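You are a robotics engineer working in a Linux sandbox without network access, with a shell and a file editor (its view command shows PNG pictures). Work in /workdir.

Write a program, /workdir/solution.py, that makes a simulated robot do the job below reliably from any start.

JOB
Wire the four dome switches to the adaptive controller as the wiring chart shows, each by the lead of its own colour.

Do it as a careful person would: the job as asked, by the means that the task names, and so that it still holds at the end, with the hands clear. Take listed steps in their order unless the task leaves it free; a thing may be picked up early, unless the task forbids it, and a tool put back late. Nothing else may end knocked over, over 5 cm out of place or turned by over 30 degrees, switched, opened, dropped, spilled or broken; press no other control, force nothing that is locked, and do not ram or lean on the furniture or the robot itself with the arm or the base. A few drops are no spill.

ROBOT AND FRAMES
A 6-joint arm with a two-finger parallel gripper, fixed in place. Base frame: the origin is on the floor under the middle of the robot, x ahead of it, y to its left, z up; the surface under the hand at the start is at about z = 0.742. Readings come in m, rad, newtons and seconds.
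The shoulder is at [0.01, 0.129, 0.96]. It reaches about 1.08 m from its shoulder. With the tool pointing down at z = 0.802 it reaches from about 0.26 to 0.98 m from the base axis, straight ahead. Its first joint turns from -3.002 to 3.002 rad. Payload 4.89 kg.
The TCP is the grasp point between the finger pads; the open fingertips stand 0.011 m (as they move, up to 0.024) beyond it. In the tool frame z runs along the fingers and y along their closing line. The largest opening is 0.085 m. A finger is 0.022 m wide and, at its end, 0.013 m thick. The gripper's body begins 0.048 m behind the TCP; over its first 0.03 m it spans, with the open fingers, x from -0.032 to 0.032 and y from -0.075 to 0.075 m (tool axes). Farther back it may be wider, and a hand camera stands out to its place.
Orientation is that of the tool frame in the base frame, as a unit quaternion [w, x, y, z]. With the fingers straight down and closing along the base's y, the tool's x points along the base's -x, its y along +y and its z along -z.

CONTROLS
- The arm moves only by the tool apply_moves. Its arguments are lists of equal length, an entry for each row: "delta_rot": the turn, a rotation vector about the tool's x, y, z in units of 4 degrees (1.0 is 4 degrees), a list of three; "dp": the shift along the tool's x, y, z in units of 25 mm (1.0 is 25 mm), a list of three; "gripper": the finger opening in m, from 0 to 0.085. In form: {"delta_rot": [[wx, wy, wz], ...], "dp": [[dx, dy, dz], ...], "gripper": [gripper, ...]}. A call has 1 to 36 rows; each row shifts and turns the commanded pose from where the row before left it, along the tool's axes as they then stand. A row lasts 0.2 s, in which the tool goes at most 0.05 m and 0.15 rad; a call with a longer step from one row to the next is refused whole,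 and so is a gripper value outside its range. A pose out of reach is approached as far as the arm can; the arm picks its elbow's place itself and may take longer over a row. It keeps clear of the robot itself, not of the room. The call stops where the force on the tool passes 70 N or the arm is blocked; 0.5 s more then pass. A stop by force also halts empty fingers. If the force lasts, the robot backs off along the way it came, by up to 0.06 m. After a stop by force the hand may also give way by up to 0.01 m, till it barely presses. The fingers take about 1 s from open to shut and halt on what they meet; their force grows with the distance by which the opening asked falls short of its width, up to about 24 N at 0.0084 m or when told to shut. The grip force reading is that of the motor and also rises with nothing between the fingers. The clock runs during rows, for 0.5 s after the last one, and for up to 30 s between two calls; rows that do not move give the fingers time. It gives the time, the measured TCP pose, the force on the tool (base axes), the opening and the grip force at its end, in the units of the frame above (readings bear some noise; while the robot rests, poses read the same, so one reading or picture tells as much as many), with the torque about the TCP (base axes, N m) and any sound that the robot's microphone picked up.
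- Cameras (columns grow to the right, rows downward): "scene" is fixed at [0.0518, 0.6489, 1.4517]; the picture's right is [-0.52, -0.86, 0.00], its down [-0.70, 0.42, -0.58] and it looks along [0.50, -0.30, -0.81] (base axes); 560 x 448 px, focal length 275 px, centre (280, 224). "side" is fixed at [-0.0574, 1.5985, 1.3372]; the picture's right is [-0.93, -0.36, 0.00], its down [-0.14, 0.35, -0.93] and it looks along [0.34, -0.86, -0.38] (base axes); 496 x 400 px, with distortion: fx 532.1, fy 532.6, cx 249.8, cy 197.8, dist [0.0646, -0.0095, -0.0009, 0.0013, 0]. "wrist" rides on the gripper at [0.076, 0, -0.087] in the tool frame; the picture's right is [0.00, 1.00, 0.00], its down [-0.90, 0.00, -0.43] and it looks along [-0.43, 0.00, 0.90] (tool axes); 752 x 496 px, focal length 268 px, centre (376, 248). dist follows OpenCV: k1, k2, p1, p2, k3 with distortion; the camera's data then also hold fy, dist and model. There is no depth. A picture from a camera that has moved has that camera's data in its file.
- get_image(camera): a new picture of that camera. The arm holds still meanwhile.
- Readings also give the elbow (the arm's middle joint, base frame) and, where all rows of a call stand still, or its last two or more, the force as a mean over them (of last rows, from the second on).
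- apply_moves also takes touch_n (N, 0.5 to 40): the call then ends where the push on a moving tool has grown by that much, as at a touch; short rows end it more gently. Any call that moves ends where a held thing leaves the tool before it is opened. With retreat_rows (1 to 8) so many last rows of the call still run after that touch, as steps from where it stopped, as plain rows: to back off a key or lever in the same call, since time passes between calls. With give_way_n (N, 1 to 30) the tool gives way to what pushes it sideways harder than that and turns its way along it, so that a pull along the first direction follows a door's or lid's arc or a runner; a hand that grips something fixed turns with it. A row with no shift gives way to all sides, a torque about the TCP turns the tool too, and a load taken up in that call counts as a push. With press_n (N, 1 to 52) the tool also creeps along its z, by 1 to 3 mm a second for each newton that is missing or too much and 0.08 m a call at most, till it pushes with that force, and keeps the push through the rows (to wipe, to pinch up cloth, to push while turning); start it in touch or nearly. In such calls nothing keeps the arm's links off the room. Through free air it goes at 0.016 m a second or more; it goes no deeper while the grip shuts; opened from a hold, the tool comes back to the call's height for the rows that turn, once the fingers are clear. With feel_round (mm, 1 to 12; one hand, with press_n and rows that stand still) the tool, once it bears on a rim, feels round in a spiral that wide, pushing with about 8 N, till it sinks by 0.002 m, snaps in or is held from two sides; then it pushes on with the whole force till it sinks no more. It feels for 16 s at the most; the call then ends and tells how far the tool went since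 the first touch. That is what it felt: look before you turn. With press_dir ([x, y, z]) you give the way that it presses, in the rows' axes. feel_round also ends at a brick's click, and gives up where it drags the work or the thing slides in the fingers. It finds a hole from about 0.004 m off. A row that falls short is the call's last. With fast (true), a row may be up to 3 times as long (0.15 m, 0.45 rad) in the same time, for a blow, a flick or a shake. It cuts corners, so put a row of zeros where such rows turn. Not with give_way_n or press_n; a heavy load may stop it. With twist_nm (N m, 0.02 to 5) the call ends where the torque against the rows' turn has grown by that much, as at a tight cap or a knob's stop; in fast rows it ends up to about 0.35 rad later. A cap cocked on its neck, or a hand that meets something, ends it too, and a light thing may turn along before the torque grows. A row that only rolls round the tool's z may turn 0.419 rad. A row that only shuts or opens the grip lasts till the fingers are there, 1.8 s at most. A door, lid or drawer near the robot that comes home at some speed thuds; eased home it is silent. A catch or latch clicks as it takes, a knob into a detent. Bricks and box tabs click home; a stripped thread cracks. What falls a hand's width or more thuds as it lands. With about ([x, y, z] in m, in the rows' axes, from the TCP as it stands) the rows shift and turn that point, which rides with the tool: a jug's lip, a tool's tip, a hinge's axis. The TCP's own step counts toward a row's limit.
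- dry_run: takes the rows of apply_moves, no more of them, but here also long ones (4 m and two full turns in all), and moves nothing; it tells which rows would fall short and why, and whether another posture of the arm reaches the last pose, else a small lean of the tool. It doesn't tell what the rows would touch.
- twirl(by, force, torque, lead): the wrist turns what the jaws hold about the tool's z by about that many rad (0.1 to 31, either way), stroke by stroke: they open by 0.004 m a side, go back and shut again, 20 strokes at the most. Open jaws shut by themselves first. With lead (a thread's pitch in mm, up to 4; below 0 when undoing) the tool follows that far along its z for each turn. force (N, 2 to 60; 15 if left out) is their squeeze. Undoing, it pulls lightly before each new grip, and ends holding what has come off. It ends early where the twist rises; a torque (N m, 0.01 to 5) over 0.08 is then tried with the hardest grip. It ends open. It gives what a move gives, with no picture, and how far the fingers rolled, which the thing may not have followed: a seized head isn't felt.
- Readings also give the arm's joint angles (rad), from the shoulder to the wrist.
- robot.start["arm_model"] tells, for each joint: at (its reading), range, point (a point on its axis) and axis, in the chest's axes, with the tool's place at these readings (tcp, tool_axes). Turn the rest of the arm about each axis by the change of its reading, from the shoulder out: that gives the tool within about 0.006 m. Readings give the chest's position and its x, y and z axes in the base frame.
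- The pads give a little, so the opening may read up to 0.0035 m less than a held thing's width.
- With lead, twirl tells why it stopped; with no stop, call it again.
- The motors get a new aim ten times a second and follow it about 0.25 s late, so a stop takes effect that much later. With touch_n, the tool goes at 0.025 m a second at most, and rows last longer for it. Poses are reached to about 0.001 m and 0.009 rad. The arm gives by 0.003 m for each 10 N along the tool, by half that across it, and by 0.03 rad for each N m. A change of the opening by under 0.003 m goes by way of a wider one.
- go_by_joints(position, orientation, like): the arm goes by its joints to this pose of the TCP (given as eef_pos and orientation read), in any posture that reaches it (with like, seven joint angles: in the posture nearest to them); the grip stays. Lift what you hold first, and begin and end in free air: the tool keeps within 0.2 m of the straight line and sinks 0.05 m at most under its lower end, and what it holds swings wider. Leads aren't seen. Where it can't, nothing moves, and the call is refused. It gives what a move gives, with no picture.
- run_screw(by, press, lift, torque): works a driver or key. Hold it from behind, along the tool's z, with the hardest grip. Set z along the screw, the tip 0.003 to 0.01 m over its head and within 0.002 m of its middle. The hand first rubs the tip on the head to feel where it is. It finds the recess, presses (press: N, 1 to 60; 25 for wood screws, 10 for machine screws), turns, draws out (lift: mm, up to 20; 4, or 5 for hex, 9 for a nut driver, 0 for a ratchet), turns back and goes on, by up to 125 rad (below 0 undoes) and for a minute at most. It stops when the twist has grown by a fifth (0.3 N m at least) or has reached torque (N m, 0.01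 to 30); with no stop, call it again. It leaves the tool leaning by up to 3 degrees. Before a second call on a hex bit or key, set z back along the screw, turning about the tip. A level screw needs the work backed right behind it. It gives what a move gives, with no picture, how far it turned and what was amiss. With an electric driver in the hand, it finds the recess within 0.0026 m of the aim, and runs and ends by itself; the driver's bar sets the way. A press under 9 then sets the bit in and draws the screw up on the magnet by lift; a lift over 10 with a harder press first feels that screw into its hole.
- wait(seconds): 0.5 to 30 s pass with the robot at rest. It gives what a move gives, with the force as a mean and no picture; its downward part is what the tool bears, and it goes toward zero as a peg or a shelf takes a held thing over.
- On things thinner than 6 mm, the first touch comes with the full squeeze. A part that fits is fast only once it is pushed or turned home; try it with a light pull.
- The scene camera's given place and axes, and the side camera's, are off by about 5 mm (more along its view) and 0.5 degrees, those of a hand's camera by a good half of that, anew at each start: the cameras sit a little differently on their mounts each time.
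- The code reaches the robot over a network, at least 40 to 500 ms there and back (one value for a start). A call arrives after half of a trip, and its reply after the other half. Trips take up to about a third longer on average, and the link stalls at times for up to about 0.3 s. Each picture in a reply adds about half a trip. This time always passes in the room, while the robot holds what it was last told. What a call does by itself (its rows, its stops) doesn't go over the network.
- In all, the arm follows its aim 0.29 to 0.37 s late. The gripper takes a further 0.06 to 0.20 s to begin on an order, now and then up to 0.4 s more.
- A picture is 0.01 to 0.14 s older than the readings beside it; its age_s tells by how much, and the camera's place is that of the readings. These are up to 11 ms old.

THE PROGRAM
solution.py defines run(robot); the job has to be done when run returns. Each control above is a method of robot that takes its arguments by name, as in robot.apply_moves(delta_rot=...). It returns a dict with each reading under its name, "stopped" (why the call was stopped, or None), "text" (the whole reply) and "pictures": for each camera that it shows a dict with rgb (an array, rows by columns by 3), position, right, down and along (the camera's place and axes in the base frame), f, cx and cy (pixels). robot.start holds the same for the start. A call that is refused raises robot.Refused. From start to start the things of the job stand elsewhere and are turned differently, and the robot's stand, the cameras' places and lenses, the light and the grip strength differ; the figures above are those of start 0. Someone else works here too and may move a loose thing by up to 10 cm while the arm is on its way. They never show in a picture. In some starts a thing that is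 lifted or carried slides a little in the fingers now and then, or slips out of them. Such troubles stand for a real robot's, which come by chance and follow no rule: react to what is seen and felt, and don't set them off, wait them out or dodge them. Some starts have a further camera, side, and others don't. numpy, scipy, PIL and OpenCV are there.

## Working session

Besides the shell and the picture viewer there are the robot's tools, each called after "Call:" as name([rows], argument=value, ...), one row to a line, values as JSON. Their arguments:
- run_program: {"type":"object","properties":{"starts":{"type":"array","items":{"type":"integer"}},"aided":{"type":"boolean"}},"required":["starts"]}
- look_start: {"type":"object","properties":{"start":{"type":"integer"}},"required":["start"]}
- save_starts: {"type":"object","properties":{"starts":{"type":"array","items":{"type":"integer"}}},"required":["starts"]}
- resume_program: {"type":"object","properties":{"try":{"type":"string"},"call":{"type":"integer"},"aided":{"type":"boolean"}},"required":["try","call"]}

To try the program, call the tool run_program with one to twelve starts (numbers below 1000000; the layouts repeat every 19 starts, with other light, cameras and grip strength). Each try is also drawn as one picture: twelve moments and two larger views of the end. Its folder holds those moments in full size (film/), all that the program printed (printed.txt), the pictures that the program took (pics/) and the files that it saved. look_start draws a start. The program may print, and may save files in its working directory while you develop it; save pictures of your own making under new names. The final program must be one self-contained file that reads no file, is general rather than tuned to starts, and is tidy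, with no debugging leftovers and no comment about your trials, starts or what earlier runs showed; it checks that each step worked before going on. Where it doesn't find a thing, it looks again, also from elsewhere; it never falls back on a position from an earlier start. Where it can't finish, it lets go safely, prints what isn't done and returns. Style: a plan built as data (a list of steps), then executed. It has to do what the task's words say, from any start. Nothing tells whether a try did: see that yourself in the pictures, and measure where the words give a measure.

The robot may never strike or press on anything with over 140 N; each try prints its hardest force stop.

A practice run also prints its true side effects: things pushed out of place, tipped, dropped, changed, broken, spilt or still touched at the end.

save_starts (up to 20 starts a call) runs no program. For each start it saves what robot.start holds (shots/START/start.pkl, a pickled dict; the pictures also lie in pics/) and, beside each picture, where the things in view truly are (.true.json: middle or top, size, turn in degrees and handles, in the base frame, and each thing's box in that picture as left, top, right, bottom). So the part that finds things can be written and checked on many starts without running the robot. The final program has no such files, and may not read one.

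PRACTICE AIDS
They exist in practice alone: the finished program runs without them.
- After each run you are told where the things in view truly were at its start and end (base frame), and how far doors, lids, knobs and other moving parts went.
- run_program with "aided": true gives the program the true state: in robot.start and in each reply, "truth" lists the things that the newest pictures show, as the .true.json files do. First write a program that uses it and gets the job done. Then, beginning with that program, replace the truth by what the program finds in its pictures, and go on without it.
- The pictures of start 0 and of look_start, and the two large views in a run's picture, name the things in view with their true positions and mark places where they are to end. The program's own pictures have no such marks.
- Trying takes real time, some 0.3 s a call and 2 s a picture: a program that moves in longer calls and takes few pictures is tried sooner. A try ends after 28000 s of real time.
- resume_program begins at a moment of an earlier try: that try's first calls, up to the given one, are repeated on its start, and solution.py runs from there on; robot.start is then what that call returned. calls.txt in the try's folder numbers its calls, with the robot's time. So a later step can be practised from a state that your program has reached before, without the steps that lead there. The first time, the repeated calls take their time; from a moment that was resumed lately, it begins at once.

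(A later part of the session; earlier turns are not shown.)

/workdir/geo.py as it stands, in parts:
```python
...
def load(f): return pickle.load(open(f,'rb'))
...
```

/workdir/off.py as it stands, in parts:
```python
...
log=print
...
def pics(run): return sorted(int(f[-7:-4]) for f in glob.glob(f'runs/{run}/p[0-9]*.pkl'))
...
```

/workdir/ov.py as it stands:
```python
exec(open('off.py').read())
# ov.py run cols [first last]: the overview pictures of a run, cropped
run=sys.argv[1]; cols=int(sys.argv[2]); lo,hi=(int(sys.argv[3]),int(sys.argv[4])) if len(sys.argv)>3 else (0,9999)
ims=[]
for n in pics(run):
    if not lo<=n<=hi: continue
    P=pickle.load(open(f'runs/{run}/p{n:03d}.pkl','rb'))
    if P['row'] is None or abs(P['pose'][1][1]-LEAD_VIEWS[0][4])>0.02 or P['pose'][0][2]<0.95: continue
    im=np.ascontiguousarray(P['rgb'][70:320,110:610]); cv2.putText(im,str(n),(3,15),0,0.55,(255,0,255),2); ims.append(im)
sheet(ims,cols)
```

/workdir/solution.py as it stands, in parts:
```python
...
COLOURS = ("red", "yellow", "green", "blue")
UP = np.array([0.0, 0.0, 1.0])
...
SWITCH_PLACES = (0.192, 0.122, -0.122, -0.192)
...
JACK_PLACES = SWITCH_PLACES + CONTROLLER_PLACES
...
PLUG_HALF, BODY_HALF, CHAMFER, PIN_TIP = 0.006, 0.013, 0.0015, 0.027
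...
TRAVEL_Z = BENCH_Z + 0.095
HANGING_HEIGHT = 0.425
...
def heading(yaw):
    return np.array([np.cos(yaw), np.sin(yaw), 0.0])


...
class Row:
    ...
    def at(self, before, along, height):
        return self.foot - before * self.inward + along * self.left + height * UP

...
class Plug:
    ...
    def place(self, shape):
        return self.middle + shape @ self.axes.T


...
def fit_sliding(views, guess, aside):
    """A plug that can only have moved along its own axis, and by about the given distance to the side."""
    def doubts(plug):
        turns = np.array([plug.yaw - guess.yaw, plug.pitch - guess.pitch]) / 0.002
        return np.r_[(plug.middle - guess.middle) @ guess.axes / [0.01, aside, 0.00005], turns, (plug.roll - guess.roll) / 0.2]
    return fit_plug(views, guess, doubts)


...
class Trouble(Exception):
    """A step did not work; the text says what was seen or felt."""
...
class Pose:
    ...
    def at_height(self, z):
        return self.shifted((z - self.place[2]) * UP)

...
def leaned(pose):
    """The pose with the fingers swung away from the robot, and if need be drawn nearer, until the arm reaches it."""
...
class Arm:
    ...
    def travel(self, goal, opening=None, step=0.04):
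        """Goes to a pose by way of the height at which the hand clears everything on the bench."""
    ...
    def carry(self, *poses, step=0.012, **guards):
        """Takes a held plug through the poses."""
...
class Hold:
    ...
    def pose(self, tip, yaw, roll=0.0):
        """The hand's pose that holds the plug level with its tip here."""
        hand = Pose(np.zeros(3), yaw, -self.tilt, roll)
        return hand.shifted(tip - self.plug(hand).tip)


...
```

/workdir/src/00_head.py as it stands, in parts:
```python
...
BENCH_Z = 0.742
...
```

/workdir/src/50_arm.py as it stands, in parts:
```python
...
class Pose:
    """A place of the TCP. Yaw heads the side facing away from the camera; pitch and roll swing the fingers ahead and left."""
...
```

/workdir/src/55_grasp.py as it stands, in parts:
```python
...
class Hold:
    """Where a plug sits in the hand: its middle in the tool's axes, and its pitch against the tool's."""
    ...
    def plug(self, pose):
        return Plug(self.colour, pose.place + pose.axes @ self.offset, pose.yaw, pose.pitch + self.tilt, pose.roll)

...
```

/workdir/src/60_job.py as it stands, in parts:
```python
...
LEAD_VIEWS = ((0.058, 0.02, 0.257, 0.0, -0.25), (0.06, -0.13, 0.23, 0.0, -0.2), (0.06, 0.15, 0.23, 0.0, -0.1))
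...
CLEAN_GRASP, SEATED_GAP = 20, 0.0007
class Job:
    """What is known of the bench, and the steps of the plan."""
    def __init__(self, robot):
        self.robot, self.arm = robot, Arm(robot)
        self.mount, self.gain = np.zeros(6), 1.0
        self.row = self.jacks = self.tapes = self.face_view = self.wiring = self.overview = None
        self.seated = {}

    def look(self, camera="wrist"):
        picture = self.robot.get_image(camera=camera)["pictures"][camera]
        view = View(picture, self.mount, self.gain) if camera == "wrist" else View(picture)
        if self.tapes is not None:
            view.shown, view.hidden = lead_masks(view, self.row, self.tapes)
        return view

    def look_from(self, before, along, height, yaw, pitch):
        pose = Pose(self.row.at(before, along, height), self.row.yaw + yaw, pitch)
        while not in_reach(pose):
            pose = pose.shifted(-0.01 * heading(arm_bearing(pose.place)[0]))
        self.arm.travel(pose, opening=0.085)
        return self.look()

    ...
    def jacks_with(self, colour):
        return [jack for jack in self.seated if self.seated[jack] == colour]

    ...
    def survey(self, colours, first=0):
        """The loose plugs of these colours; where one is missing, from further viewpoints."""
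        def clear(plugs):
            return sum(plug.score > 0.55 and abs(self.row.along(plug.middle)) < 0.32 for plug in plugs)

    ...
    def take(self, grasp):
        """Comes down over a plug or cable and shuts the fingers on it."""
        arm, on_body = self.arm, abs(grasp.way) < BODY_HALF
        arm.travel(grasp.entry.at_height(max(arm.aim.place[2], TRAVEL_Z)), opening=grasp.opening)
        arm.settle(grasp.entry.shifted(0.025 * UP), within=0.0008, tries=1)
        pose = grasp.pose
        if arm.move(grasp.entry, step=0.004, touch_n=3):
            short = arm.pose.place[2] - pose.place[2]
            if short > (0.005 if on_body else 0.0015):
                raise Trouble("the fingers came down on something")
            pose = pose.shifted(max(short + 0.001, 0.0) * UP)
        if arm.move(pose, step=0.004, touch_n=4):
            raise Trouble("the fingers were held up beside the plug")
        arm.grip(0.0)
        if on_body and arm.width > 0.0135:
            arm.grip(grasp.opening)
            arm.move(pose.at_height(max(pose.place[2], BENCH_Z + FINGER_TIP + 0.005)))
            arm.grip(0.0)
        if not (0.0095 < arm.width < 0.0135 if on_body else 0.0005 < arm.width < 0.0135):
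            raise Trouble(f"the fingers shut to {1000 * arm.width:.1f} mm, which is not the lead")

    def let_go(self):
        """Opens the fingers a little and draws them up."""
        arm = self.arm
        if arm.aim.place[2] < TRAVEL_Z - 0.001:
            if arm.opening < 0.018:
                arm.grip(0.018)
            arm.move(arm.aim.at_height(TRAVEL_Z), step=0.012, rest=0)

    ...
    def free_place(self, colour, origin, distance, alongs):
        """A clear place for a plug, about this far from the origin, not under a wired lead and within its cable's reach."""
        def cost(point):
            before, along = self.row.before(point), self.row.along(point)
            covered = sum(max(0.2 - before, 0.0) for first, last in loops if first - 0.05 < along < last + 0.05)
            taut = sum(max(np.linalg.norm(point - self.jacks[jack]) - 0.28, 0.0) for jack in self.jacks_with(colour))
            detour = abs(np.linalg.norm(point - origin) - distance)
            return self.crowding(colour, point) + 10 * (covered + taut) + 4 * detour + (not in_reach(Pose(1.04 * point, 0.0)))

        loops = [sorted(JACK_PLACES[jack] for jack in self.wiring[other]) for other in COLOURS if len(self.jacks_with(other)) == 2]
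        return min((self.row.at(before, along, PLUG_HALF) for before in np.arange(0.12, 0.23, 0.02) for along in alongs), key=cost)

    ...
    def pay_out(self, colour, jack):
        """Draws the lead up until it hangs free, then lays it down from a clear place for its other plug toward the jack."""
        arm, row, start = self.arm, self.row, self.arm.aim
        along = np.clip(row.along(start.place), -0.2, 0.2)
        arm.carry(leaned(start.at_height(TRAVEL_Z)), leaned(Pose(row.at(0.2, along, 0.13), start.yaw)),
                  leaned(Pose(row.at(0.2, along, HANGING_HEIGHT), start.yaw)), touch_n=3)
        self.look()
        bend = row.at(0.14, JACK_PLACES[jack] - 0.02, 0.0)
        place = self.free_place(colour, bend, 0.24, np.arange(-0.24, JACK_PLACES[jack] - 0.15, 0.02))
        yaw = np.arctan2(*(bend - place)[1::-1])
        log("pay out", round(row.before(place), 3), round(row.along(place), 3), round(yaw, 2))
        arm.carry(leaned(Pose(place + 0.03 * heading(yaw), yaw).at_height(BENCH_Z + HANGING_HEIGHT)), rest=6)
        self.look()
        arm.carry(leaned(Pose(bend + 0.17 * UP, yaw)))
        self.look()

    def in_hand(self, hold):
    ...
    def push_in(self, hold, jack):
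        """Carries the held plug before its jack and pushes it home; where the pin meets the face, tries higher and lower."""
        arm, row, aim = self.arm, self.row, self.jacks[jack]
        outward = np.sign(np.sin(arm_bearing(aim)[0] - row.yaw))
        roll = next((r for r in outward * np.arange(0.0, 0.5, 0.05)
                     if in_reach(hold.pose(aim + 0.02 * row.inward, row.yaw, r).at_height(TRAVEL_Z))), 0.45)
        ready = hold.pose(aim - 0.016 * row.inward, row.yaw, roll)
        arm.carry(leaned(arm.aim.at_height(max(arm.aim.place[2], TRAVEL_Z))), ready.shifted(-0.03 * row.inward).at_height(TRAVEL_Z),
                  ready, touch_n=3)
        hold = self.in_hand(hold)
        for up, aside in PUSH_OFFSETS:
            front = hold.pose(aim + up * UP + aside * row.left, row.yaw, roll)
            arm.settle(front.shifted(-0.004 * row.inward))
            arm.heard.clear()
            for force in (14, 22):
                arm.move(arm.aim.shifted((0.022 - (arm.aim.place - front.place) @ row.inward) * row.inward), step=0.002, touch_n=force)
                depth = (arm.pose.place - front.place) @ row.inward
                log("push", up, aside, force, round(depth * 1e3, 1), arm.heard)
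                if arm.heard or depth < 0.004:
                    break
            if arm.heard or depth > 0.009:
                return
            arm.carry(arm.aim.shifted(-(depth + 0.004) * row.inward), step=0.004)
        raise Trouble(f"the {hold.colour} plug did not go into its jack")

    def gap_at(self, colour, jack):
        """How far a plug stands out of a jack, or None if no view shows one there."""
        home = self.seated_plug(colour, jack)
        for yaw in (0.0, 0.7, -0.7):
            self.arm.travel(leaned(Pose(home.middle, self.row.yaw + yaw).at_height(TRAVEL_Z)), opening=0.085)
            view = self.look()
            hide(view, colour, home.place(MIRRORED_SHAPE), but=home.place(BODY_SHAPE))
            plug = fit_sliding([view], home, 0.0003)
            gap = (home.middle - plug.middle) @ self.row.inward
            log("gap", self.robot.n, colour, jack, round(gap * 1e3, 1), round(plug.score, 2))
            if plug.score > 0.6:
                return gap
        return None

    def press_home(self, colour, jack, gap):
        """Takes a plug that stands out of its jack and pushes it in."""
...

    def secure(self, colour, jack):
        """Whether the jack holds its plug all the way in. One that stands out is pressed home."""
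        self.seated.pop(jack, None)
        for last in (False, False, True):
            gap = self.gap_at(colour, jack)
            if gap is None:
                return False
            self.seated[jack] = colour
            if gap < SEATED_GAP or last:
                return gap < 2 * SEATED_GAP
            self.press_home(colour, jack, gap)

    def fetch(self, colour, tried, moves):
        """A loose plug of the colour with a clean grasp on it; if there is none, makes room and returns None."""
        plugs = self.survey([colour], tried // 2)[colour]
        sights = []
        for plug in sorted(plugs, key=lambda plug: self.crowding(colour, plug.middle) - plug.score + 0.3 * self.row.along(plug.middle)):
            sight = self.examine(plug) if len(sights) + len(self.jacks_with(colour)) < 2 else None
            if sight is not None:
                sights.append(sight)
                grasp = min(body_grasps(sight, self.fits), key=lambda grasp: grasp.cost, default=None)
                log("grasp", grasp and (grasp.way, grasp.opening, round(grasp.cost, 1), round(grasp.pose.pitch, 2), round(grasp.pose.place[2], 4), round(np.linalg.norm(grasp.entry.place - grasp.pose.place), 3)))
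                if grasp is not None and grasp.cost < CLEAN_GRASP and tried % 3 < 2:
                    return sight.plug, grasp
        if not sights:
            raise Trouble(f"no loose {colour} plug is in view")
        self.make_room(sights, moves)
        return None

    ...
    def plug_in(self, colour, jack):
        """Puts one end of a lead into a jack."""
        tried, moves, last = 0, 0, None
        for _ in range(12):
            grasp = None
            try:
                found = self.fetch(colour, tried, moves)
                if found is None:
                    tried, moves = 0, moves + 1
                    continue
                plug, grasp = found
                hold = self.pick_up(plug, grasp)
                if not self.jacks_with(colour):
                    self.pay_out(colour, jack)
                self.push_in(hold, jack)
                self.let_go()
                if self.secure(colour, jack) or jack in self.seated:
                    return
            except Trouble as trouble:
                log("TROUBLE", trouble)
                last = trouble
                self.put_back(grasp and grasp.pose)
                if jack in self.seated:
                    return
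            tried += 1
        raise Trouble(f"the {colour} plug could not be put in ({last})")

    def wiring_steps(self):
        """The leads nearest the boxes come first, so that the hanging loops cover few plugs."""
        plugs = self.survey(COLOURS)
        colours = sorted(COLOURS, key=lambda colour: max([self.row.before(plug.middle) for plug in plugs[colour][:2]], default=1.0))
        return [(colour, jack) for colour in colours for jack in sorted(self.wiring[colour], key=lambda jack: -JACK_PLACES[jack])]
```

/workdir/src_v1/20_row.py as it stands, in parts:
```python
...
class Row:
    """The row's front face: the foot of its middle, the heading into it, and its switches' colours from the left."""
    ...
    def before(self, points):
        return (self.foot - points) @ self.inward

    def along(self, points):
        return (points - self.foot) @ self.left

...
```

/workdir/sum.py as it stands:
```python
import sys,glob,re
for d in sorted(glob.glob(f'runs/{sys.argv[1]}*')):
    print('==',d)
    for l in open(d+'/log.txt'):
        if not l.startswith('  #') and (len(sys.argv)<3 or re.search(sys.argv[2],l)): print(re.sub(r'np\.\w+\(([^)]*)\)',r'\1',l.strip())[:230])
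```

```bash
cd /workdir; python3 sum.py 015 'STEP|TROUBLE|FAILED|room|pay|push|grasp|gap|pressed' | cut -c1-150 | paste -sd'|' | sed 's/|STEP/\nSTEP/g; s/|==/\n==/g; s/.heard: //g'; python3 ov.py 015_start12 4; cp v/m.png v/a.png;  python3 ov.py 015_start9 4; python3 -c "
from PIL import Image
a,b=Image.open('v/a.png'),Image.open('v/m.png'); m=Image.new('RGB',(2000,a.height+b.height)); m.paste(a,(0,0)); m.paste(b,(0,a.height)); m.save('v/m.png')"
```

```text
== runs/015_start12
STEP blue 5|grasp (0.003, 0.024, 0.0, -0.0, 0.768, 0.0)|pay out 0.2 -0.22 1.32|push 0.0 0.0 14 13.6 [snap']|gap 60 blue 5 -2.9 0.91
STEP blue 2|grasp (0.003, 0.024, 0.0, -0.0, 0.767, 0.0)|push 0.0 0.0 14 13.3 [snap']|gap 84 blue 2 -1.8 0.86
STEP yellow 0|grasp (0.003, 0.024, 0.0, 0.0, 0.7689, 0.0)|pay out 0.22 -0.04 1.21|push 0.0 0.0 14 12.8 [snap']|gap 114 yellow 0 -1.8 0.85
STEP yellow 4|grasp (0.003, 0.024, 1.2, -0.0, 0.7681, 0.012)|push 0.0 0.0 14 13.4 [snap']|gap 138 yellow 4 -2.4 0.96
STEP red 1|grasp (0.003, 0.024, 2.0, -0.0, 0.7682, 0.012)|pay out 0.2 -0.16 1.35|push 0.0 0.0 14 12.8 [snap']|gap 169 red 1 -0.7 0.82
STEP red 8|grasp (0.0, 0.024, 2.6, -0.0, 0.7708, 0.0)|push 0.0 0.0 14 -1.0 []|push 0.0022 0.0 14 10.0 []|push 0.0022 0.0 22 13.0 [snap']|gap 198 red 8 0.4 1.0
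STEP green 6|grasp (0.003, 0.024, 0.0, -0.0, 0.7688, 0.0)|pay out 0.22 -0.24 1.22|push 0.0 0.0 14 12.7 [snap']|gap 226 green 6 -3.0 0.98
STEP green 3|grasp (0.003, 0.024, 0.0, -0.0, 0.7687, 0.0)|push 0.0 0.0 14 -0.9 []|push 0.0022 0.0 14 12.5 [snap']|gap 257 green 3 -2.1 0.87|gap 259 green 3 -1.9 0.87|gap 261 blue 2 -1.9 0.87|gap 263 red 8 -0.6 0.97|gap 265 green 6 -2.6 0.98|gap 267 blue 5 -4.9 0.94|gap 269 yellow 4 -2.9 0.84|gap 271 red 1 -0.2 0.83|gap 273 yellow 0 -2.9 0.78
== runs/015_start9
STEP blue 5|grasp (0.003, 0.024, 0.0, -0.0, 0.767, 0.0)|pay out 0.2 -0.22 1.32|push 0.0 0.0 14 13.9 [snap']|gap 62 blue 5 -2.6 0.97
STEP blue 2|grasp (0.003, 0.024, 0.0, -0.0, 0.767, 0.0)|push 0.0 0.0 14 13.8 [snap']|gap 86 blue 2 -1.3 0.88
STEP yellow 0|grasp (0.003, 0.024, 0.0, -0.0, 0.7683, 0.0)|pay out 0.22 -0.04 1.21|push 0.0 0.0 14 12.9 [snap']|gap 116 yellow 0 -1.4 0.87
STEP yellow 4|grasp (0.003, 0.024, 7.6, -0.0, 0.7708, 0.036)|push 0.0 0.0 14 15.6 [snap']|gap 141 yellow 4 -2.2 0.98
STEP red 1|grasp (0.003, 0.024, 0.7, 0.1, 0.7686, 0.0)|pay out 0.14 -0.18 1.57|push 0.0 0.0 14 9.7 []|push 0.0 0.0 22 13.4 [snap']|gap 172 red 1 -0.4 0.87
STEP red 8|grasp (0.003, 0.024, 0.0, -0.0, 0.7685, 0.0)|push 0.0 0.0 14 13.4 [snap']|gap 194 red 8 -1.6 0.99
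STEP green 6|grasp (0.003, 0.024, 0.0, -0.0, 0.7681, 0.0)|pay out 0.22 -0.24 1.22|push 0.0 0.0 14 12.9 [snap']|gap 223 green 6 -2.0 0.99
STEP green 3|grasp (0.003, 0.024, 0.0, -0.0, 0.767, 0.0)|push 0.0 0.0 14 14.6 [snap']|gap 244 green 3 -0.5 0.86|gap 246 green 3 -0.6 0.86|gap 248 blue 2 -1.4 0.85|gap 250 red 8 -1.7 0.98|gap 252 green 6 -2.0 0.99|gap 254 blue 5 -2.7 0.92|gap 256 yellow 4 -2.3 0.99|gap 258 red 1 -0.1 0.85|gap 260 yellow 0 -1.9 0.85
```

View /workdir/v/m.png

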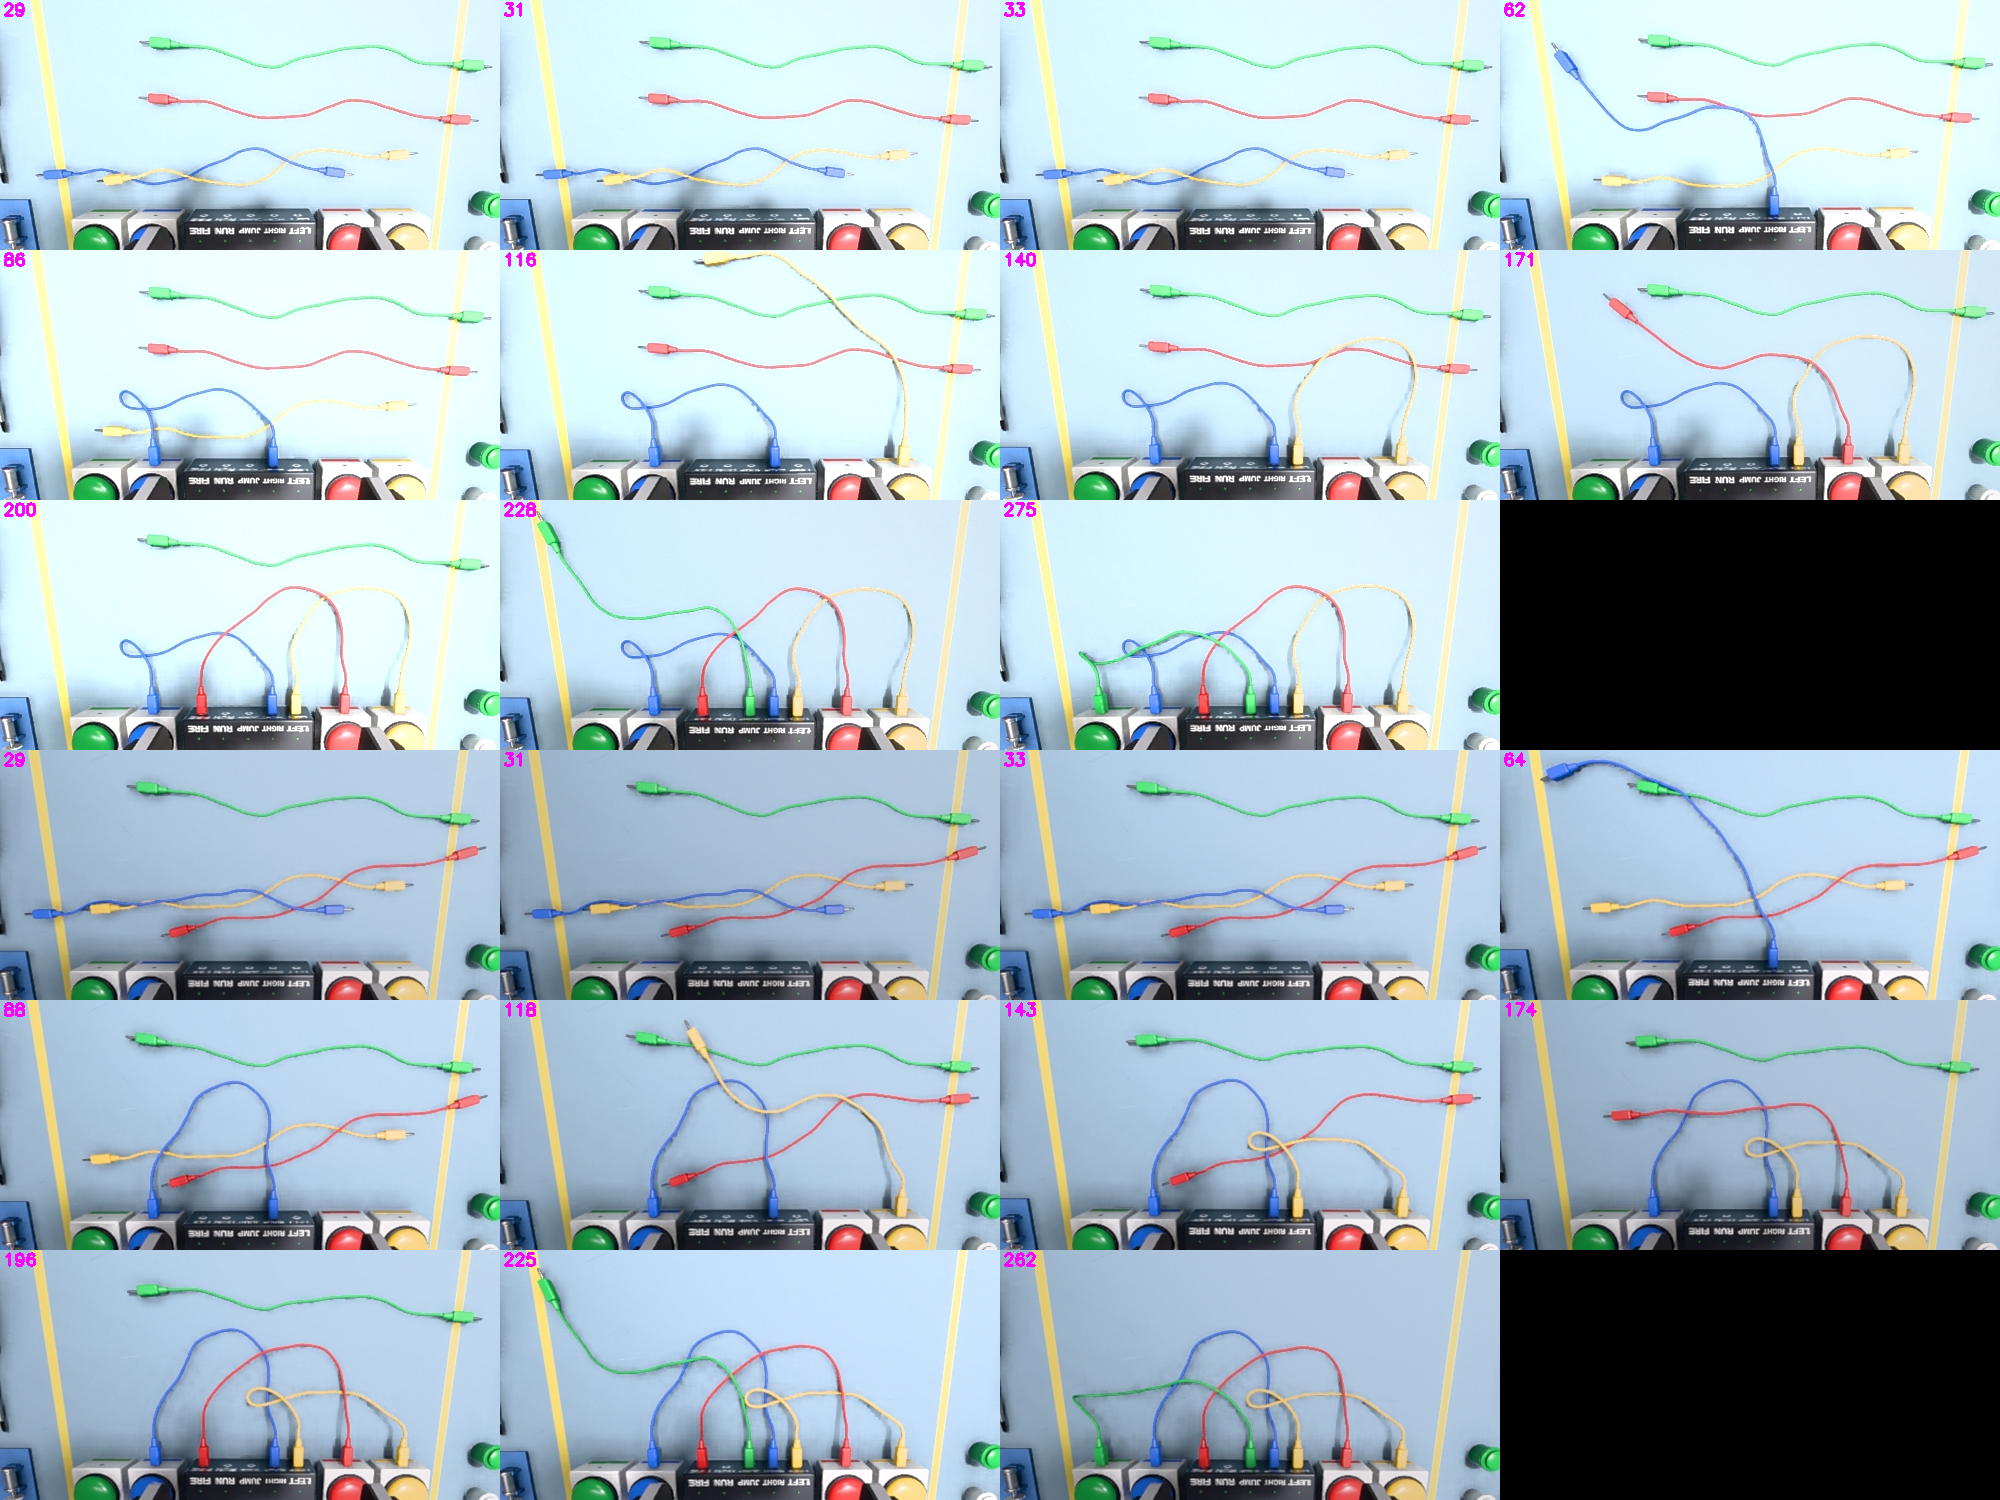

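```bash
cd /workdir && cat > t_hang.py <<'E'
exec(open('off.py').read())
for d in sorted(glob.glob(f'runs/{sys.argv[1]}*')):
    run=d[5:]; L=open(d+'/log.txt').read().split('\n')
    for i,l in enumerate(L):
        if l.startswith('STEP'): c=l.split()[1]
        if l.startswith('pay out'):
            n=int(L[i-1].split()[0][1:]); ns=[m for m in pics(run) if m>=n][:6]; out=[]
            for m in ns[:3]+ns[5:]:
                P=pickle.load(open(f'{d}/p{m:03d}.pkl','rb')); row=Row(*P['row']); h=P['pose'][0]
                T=[np.array(t['centre']) for t in P['truth'] if t['name']==c+' plug']
                f=lambda p:f"({row.before(p)*1e3:.0f},{row.along(p)*1e3:.0f},{(p[2]-BENCH_Z)*1e3:.0f})"
                out.append('H'+f(h)+' '+' '.join(f(p) for p in T if np.linalg.norm(p-h)>0.08 and abs(p[2]-.774)+abs(row.before(p)-.011)>.004))
            print(run[4:],c,l[8:],' | '.join(out))
E
python3 t_hang.py 015
```

```text
start12 blue 0.2 -0.22 1.32 H(199,-199,423) (186,-123,51) | H(193,-190,424) (219,-228,49) | H(139,11,171) (187,-234,6) | H(56,20,255) (192,-228,6)
start12 yellow 0.22 -0.04 1.21 H(201,188,424) (176,110,44) | H(211,-12,423) (227,-25,46) | H(140,172,172) (257,-45,8) | H(59,19,255) (250,-41,6)
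start12 red 0.2 -0.16 1.35 H(200,-102,424) (193,-24,53) | H(193,-133,424) (220,-161,50) | H(140,101,168) (187,-167,6) | H(57,19,255) (195,-159,6)
start12 green 0.22 -0.24 1.22 H(203,-107,423) (196,-24,52) | H(211,-214,424) (240,-228,50) | H(140,-22,170) (219,-252,6) | H(60,20,257) (224,-243,6)
start9 blue 0.2 -0.22 1.32 H(201,-199,424) (195,-120,52) | H(194,-190,425) (217,-228,50) | H(140,9,170) (237,-232,6) | H(60,21,257) (237,-229,6)
start9 yellow 0.22 -0.04 1.21 H(201,-192,425) (197,-106,53) | H(210,-11,425) (238,-76,51) | H(140,173,171) (212,-71,10) | H(59,20,257) (218,-63,9)
start9 red 0.14 -0.18 1.57 H(200,200,424) (182,133,47) | H(139,-150,425) (148,-163,54) | H(140,102,170) (121,-174,10) | H(57,20,258) (128,-165,6)
start9 green 0.22 -0.24 1.22 H(199,-121,424) (200,-38,52) | H(207,-213,425) (236,-228,50) | H(138,-19,169) (216,-252,7) | H(59,20,257) (220,-243,6)
```

View /workdir/runs/015_start9/film.png

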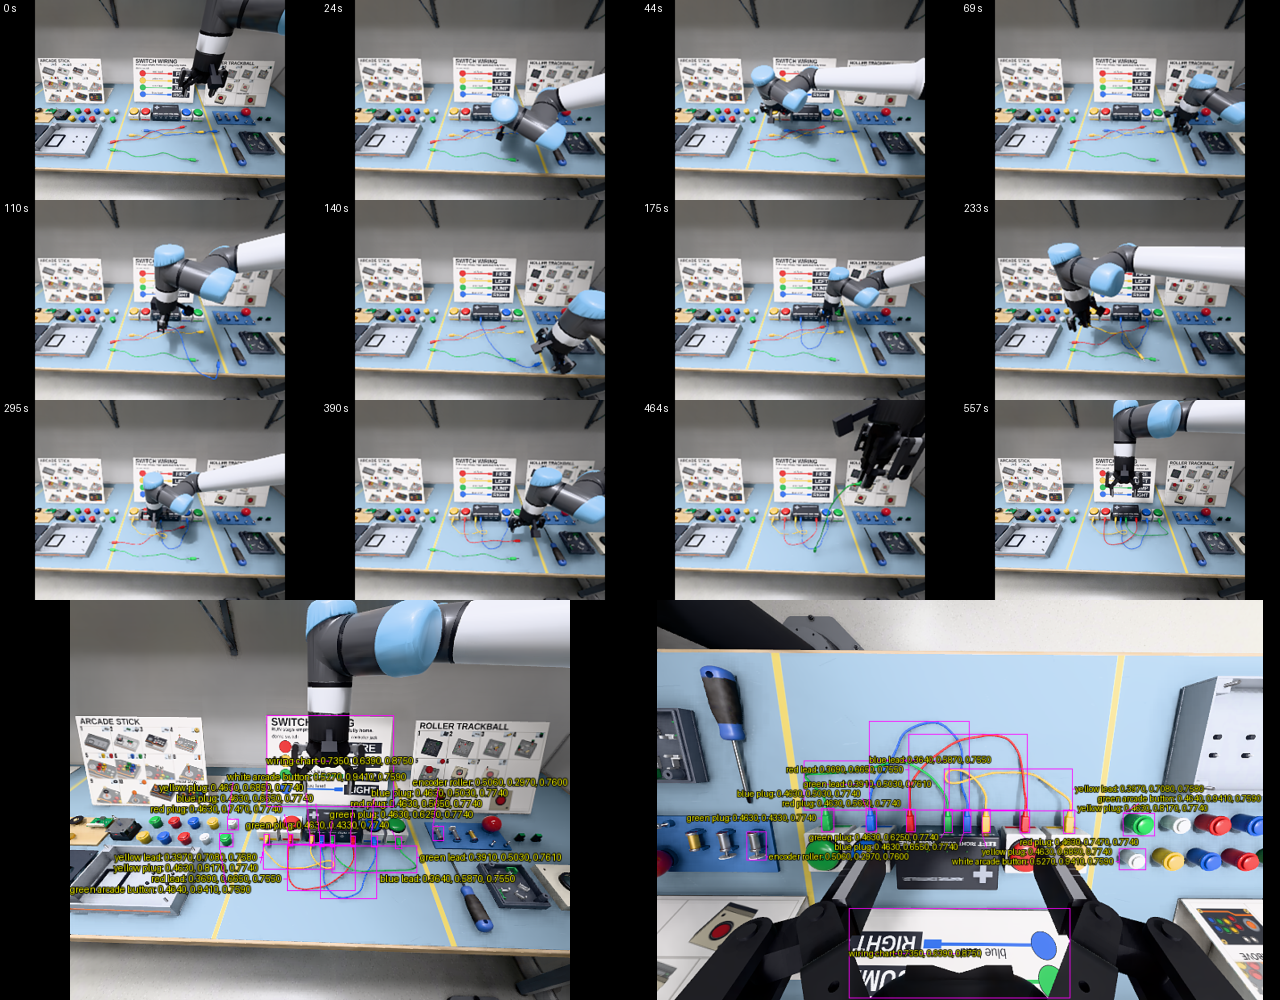

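```bash
cd /workdir && cat > t_bias.py <<'E'
exec(open('off.py').read())
for d in sorted(glob.glob(f'runs/{sys.argv[1]}*')):
    run=d[5:]; L=open(d+'/log.txt').read().split('\n')
    for i,l in enumerate(L):
        if l.startswith('STEP'): c,k=l.split()[1],int(l.split()[2])
        if l.startswith('in hand'):
            n=int(l.split()[2]); P=pickle.load(open(f'{d}/p{n:03d}.pkl','rb')); h=P['pose'][0]; pose=Pose(h,*P['pose'][1])
            off=np.array([float(x) for x in re.search(r'\[(.*)\]',l).group(1).split()])/1e3; tilt=float(l.split()[-1])
            g=Hold(c,off,tilt).plug(pose)
            t=min([t for t in P['truth'] if t['name']==c+' plug'],key=lambda t:np.linalg.norm(np.array(t['centre'])-h))
            pushes=[x.split()[1]+':'+x.split()[4] for x in L[i:i+30] if x.startswith('push')][:3]
            print(run[4:],c,k,l.split()[3:6],'tilt',tilt,'true-guess',((np.array(t['centre'])-g.middle)*1e3).round(1),t['tilt'],t['foot_top_z'],pushes)
E
python3 t_bias.py 015
```

```text
start12 blue 5 ['0.3', '-0.1', '0.99'] tilt 0.02 true-guess [ 1.5  0.1 -1.2] 90 [0.768, 0.781] ['0.0:13.6']
start12 blue 2 ['0.2', '-0.2', '0.94'] tilt 0.0 true-guess [ 2.7  0.7 -0.4] 90 [0.767, 0.779] ['0.0:13.3']
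start12 yellow 0 ['-0.2', '-0.2', '0.92'] tilt 0.02 true-guess [ 3.2  0.2 -2.1] 89 [0.767, 0.782] ['0.0:12.8']
start12 yellow 4 ['-0.3', '-0.2', '0.93'] tilt 0.03 true-guess [ 1.4 -0.5 -1.4] 89 [0.769, 0.782] ['0.0:13.4']
start12 red 1 ['-0.8', '0.2', '0.98'] tilt -0.0 true-guess [ 2.5  0.4 -1.1] 90 [0.766, 0.778] ['0.0:12.8']
start12 red 8 ['0.1', '-0.2', '1.0'] tilt 0.05 true-guess [ 2.3  0.1 -1. ] 87 [0.77, 0.784] ['0.0:-1.0', '0.0022:10.0', '0.0022:13.0']
start12 green 6 ['-0.6', '0.0', '1.0'] tilt 0.03 true-guess [ 2.  -0.2 -1.7] 89 [0.765, 0.779] ['0.0:12.7']
start12 green 3 ['-0.1', '-0.0', '0.97'] tilt 0.01 true-guess [ 2.6 -0.  -1.9] 90 [0.766, 0.779] ['0.0:-0.9', '0.0022:12.5']
start9 blue 5 ['0.3', '-0.0', '1.0'] tilt -0.01 true-guess [ 1.6  0.4 -0. ] 91 [0.767, 0.779] ['0.0:13.9']
start9 blue 2 ['0.1', '0.2', '0.95'] tilt 0.0 true-guess [ 1.9 -0.2 -0.1] 90 [0.767, 0.779] ['0.0:13.8']
start9 yellow 0 ['-0.6', '0.2', '1.0'] tilt 0.0 true-guess [ 1.6 -0.4 -0.9] 90 [0.765, 0.778] ['0.0:12.9']
start9 yellow 4 ['5.2', '-0.1', '1.0'] tilt -0.11 true-guess [5.3 0.6 1.2] 90 [0.769, 0.782] ['0.0:15.6']
start9 red 1 ['0.6', '0.0', '0.95'] tilt -0.04 true-guess [ 2.5 -0.1 -0.4] 87 [0.765, 0.78] ['0.0:9.7', '0.0:13.4']
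start9 red 8 ['0.3', '0.1', '1.0'] tilt -0.03 true-guess [ 2.  -0.2 -0.6] 90 [0.766, 0.779] ['0.0:13.4']
start9 green 6 ['-0.4', '0.1', '1.0'] tilt 0.01 true-guess [ 2.3 -0.1 -1.2] 90 [0.767, 0.779] ['0.0:12.9']
start9 green 3 ['2.8', '-0.0', '0.91'] tilt 0.0 true-guess [ 3.  -0.3  0.3] 90 [0.769, 0.781] ['0.0:14.6']
```

```bash
cd /workdir && cat > ed.py <<'E'
def sub(f,a,b):
    s=open(f).read(); assert s.count(a)==1,(f,a,s.count(a)); open(f,'w').write(s.replace(a,b))
E
python3 - <<'E'
from ed import sub
f='src/60_job.py'
sub(f,"for before in np.arange(0.12, 0.23, 0.02) for along in alongs)","for before in np.arange(0.12, 0.21, 0.02) for along in alongs)")
sub(f,'''touch_n=3)
        self.look()
        bend''','''touch_n=3)
        bend''')
sub(f,'''        arm.carry(leaned(Pose(place + 0.03 * heading(yaw), yaw).at_height(BENCH_Z + HANGING_HEIGHT)), rest=6)
        self.look()
        arm.carry(leaned(Pose(bend + 0.17 * UP, yaw)))
        self.look()
''','''        arm.carry(leaned(Pose(place + 0.035 * heading(yaw), yaw).at_height(BENCH_Z + HANGING_HEIGHT)), rest=6)
        arm.carry(leaned(Pose(bend + 0.17 * UP, yaw)), rest=0)

    def swing_round(self, first, jack):
        """Draws the cable from the plug in the first jack nearly straight, so that it bows outward and does not curl."""
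        side = np.sign(JACK_PLACES[jack] - JACK_PLACES[first])
        wide = Pose(self.row.at(0.11, JACK_PLACES[first] + 0.29 * side, 0.0), self.row.yaw + 0.8 * side)
        self.arm.carry(*(leaned(pose.at_height(TRAVEL_Z)) for pose in (self.arm.aim, wide)), touch_n=3)
''')
sub(f,"arm, row, aim = self.arm, self.row, self.jacks[jack]\n","arm, row, aim = self.arm, self.row, self.jacks[jack] + 0.0005 * UP\n")
sub(f,'''                if not self.jacks_with(colour):
                    self.pay_out(colour, jack)
''','''                if self.jacks_with(colour):
                    self.swing_round(*self.jacks_with(colour), jack)
                else:
                    self.pay_out(colour, jack)
''')
sub(f,'''            plug = fit_sliding([view], home, 0.0003)
            gap = (home.middle - plug.middle) @ self.row.inward
            log("gap", self.robot.n, colour, jack, round(gap * 1e3, 1), round(plug.score, 2))
            if plug.score > 0.6:
                return gap
''','''            for out in (0.0, 0.009):
                plug = fit_sliding([view], replace(home, middle=home.middle - out * self.row.inward), 0.0003)
                gap = (home.middle - plug.middle) @ self.row.inward
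                log("gap", self.robot.n, colour, jack, round(gap * 1e3, 1), round(plug.score, 2))
                if plug.score > 0.6 and gap < PIN_TIP - BODY_HALF:
                    return gap
''')
s=open(f).read()
a=s.index('    def secure(self'); b=s.index('    def fetch(self')
s=s[:a]+'''    def secure(self, colour, jack):
        """Makes sure that the jack holds its plug all the way in. One that stands out is pressed home."""
        for limit in (SEATED_GAP, SEATED_GAP, 2 * SEATED_GAP, None):
            gap = self.gap_at(colour, jack)
            if gap is None:
                self.seated.pop(jack, None)
                raise Trouble(f"no {colour} plug shows in the jack")
            self.seated[jack] = colour
            if limit is None:
                raise Trouble(f"the {colour} plug stands {1000 * gap:.1f} mm out of its jack")
            if gap < limit:
                self.checked.add(jack)
                return
            self.press_home(colour, jack, gap)

'''+s[b:]
a=s.index('    def wiring_steps(self')
s=s[:a]+'''    def order_leads(self):
        """The leads nearest the boxes come first, so that the hanging loops cover few plugs."""
        plugs = self.survey(COLOURS)
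        self.order = sorted(COLOURS, key=lambda colour: max((self.row.before(plug.middle) for plug in plugs[colour][:2]), default=1.0))

    def withdraw(self):
        self.let_go()
        self.arm.travel(leaned(self.arm.aim.at_height(max(self.arm.aim.place[2], BENCH_Z + 0.25))), opening=0.085)
'''
open(f,'w').write(s)
sub(f,'''                if self.secure(colour, jack) or jack in self.seated:
                    return
''','''                return self.secure(colour, jack)
''')
sub(f,'''                if jack in self.seated:
                    return
            tried += 1
''','''                if jack in self.seated:
                    raise
                tried += 1
''')
sub(f,"        self.seated = {}\n","        self.order, self.seated, self.checked = COLOURS, {}, set()\n")
sub(f,'''        arm, on_body = self.arm, abs(grasp.way) < BODY_HALF
''','''        arm, on_body = self.arm, abs(grasp.way) < BODY_HALF
        self.checked.clear()
''')
open('src/70_plan.py','w').write('''

# ---------------------------------------------------------------- the plan

@dataclass
class Step:
    """One thing to do. The steps after a vital one cannot do without it."""
    name: str
    action: object
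    vital: bool = False


def looking_plan(job):
    return [Step("find the row of switches", job.locate_row, vital=True),
            Step("measure the jacks", job.measure_jacks, vital=True),
            Step("read the wiring chart", job.read_chart, vital=True),
            Step("find the tape on the bench", job.locate_tapes, vital=True),
            Step("find the leads", job.order_leads, vital=True)]


def wiring_plan(job):
    """Plugs in every end that is not yet in, a lead's left end first, and then looks all the jacks over."""
    ends = sorted(((colour, jack) for colour in COLOURS for jack in job.wiring[colour]), key=lambda end: -JACK_PLACES[end[1]])
    names = {jack: f"the {colour} lead at {'its switch' if jack < len(SWITCH_PLACES) else 'the controller'}" for colour, jack in ends}
    return ([Step(f"plug in {names[jack]}", partial(job.plug_in, colour, jack))
             for colour, jack in sorted(ends, key=lambda end: job.order.index(end[0])) if jack not in job.seated]
            + [Step(f"seat {names[jack]}", partial(job.secure, colour, jack)) for colour, jack in ends])


def execute(job, plan):
    """Carries out the steps in turn and returns the names of those that are not done."""
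    undone = []
    for number, step in enumerate(plan):
        try:
            log("STEP", step.name)
            step.action()
        except (Trouble, job.robot.Refused) as trouble:
            print(f"could not {step.name}: {trouble}")
            job.let_go()
            if step.vital:
                return undone + [later.name for later in plan[number:]]
            undone.append(step.name)
    return undone


def run(robot):
    job = Job(robot)
    undone = execute(job, looking_plan(job)) and execute(job, looking_plan(job))
    if undone:
        undone.append("wire the switches")
    else:
        for _ in range(3):
            undone = execute(job, wiring_plan(job))
            if len(job.checked) == 2 * len(COLOURS):
                undone = []
                break
    undone += execute(job, [Step("draw the hand clear", job.withdraw)])
    print("not done: " + "; ".join(undone) if undone else "all four switches are wired as the chart shows")
''')
E
cat >> dev.py <<'E'
_wd = Job.withdraw
def _withdraw(self):
    self.look_from(*LEAD_VIEWS[0]); log("END", self.seated); _wd(self)
Job.withdraw = _withdraw
E
cat > mk.sh <<'E'
#!/bin/sh
# mk.sh dev|final
cd /workdir
if [ "$1" = final ]; then cat src/*.py | grep -v '^ *log(' > solution.py; else cat src/*.py dev.py > solution.py; fi
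python3 -c "import ast;ast.parse(open('solution.py').read())"
E
chmod +x mk.sh; ./mk.sh dev; cat > brief.sh <<'E'
#!/bin/sh
python3 /workdir/sum.py "$1" 'STEP plug|TROUBLE|room|push|grasp|pressed|END|gap .* (0\.[7-9]|[1-9][0-9.]*) [01]\.|gap .* 0\.[0-5][0-9]?$|examine .*None' | cut -c1-170 | paste -sd'|' | sed 's/|STEP/\nSTEP/g; s/|==/\n==/g; s/.heard: //g; s/STEP plug in the //g; s/ lead at \(its\|the\) \(...\)[a-z]*/ \2/g; s/push 0.0 0.0 14/P/g; s/ \[snap..\?/s/g; s/grasp (0.003, 0.024, /g(/g'
E
chmod +x brief.sh
```

```text
(no output)
```

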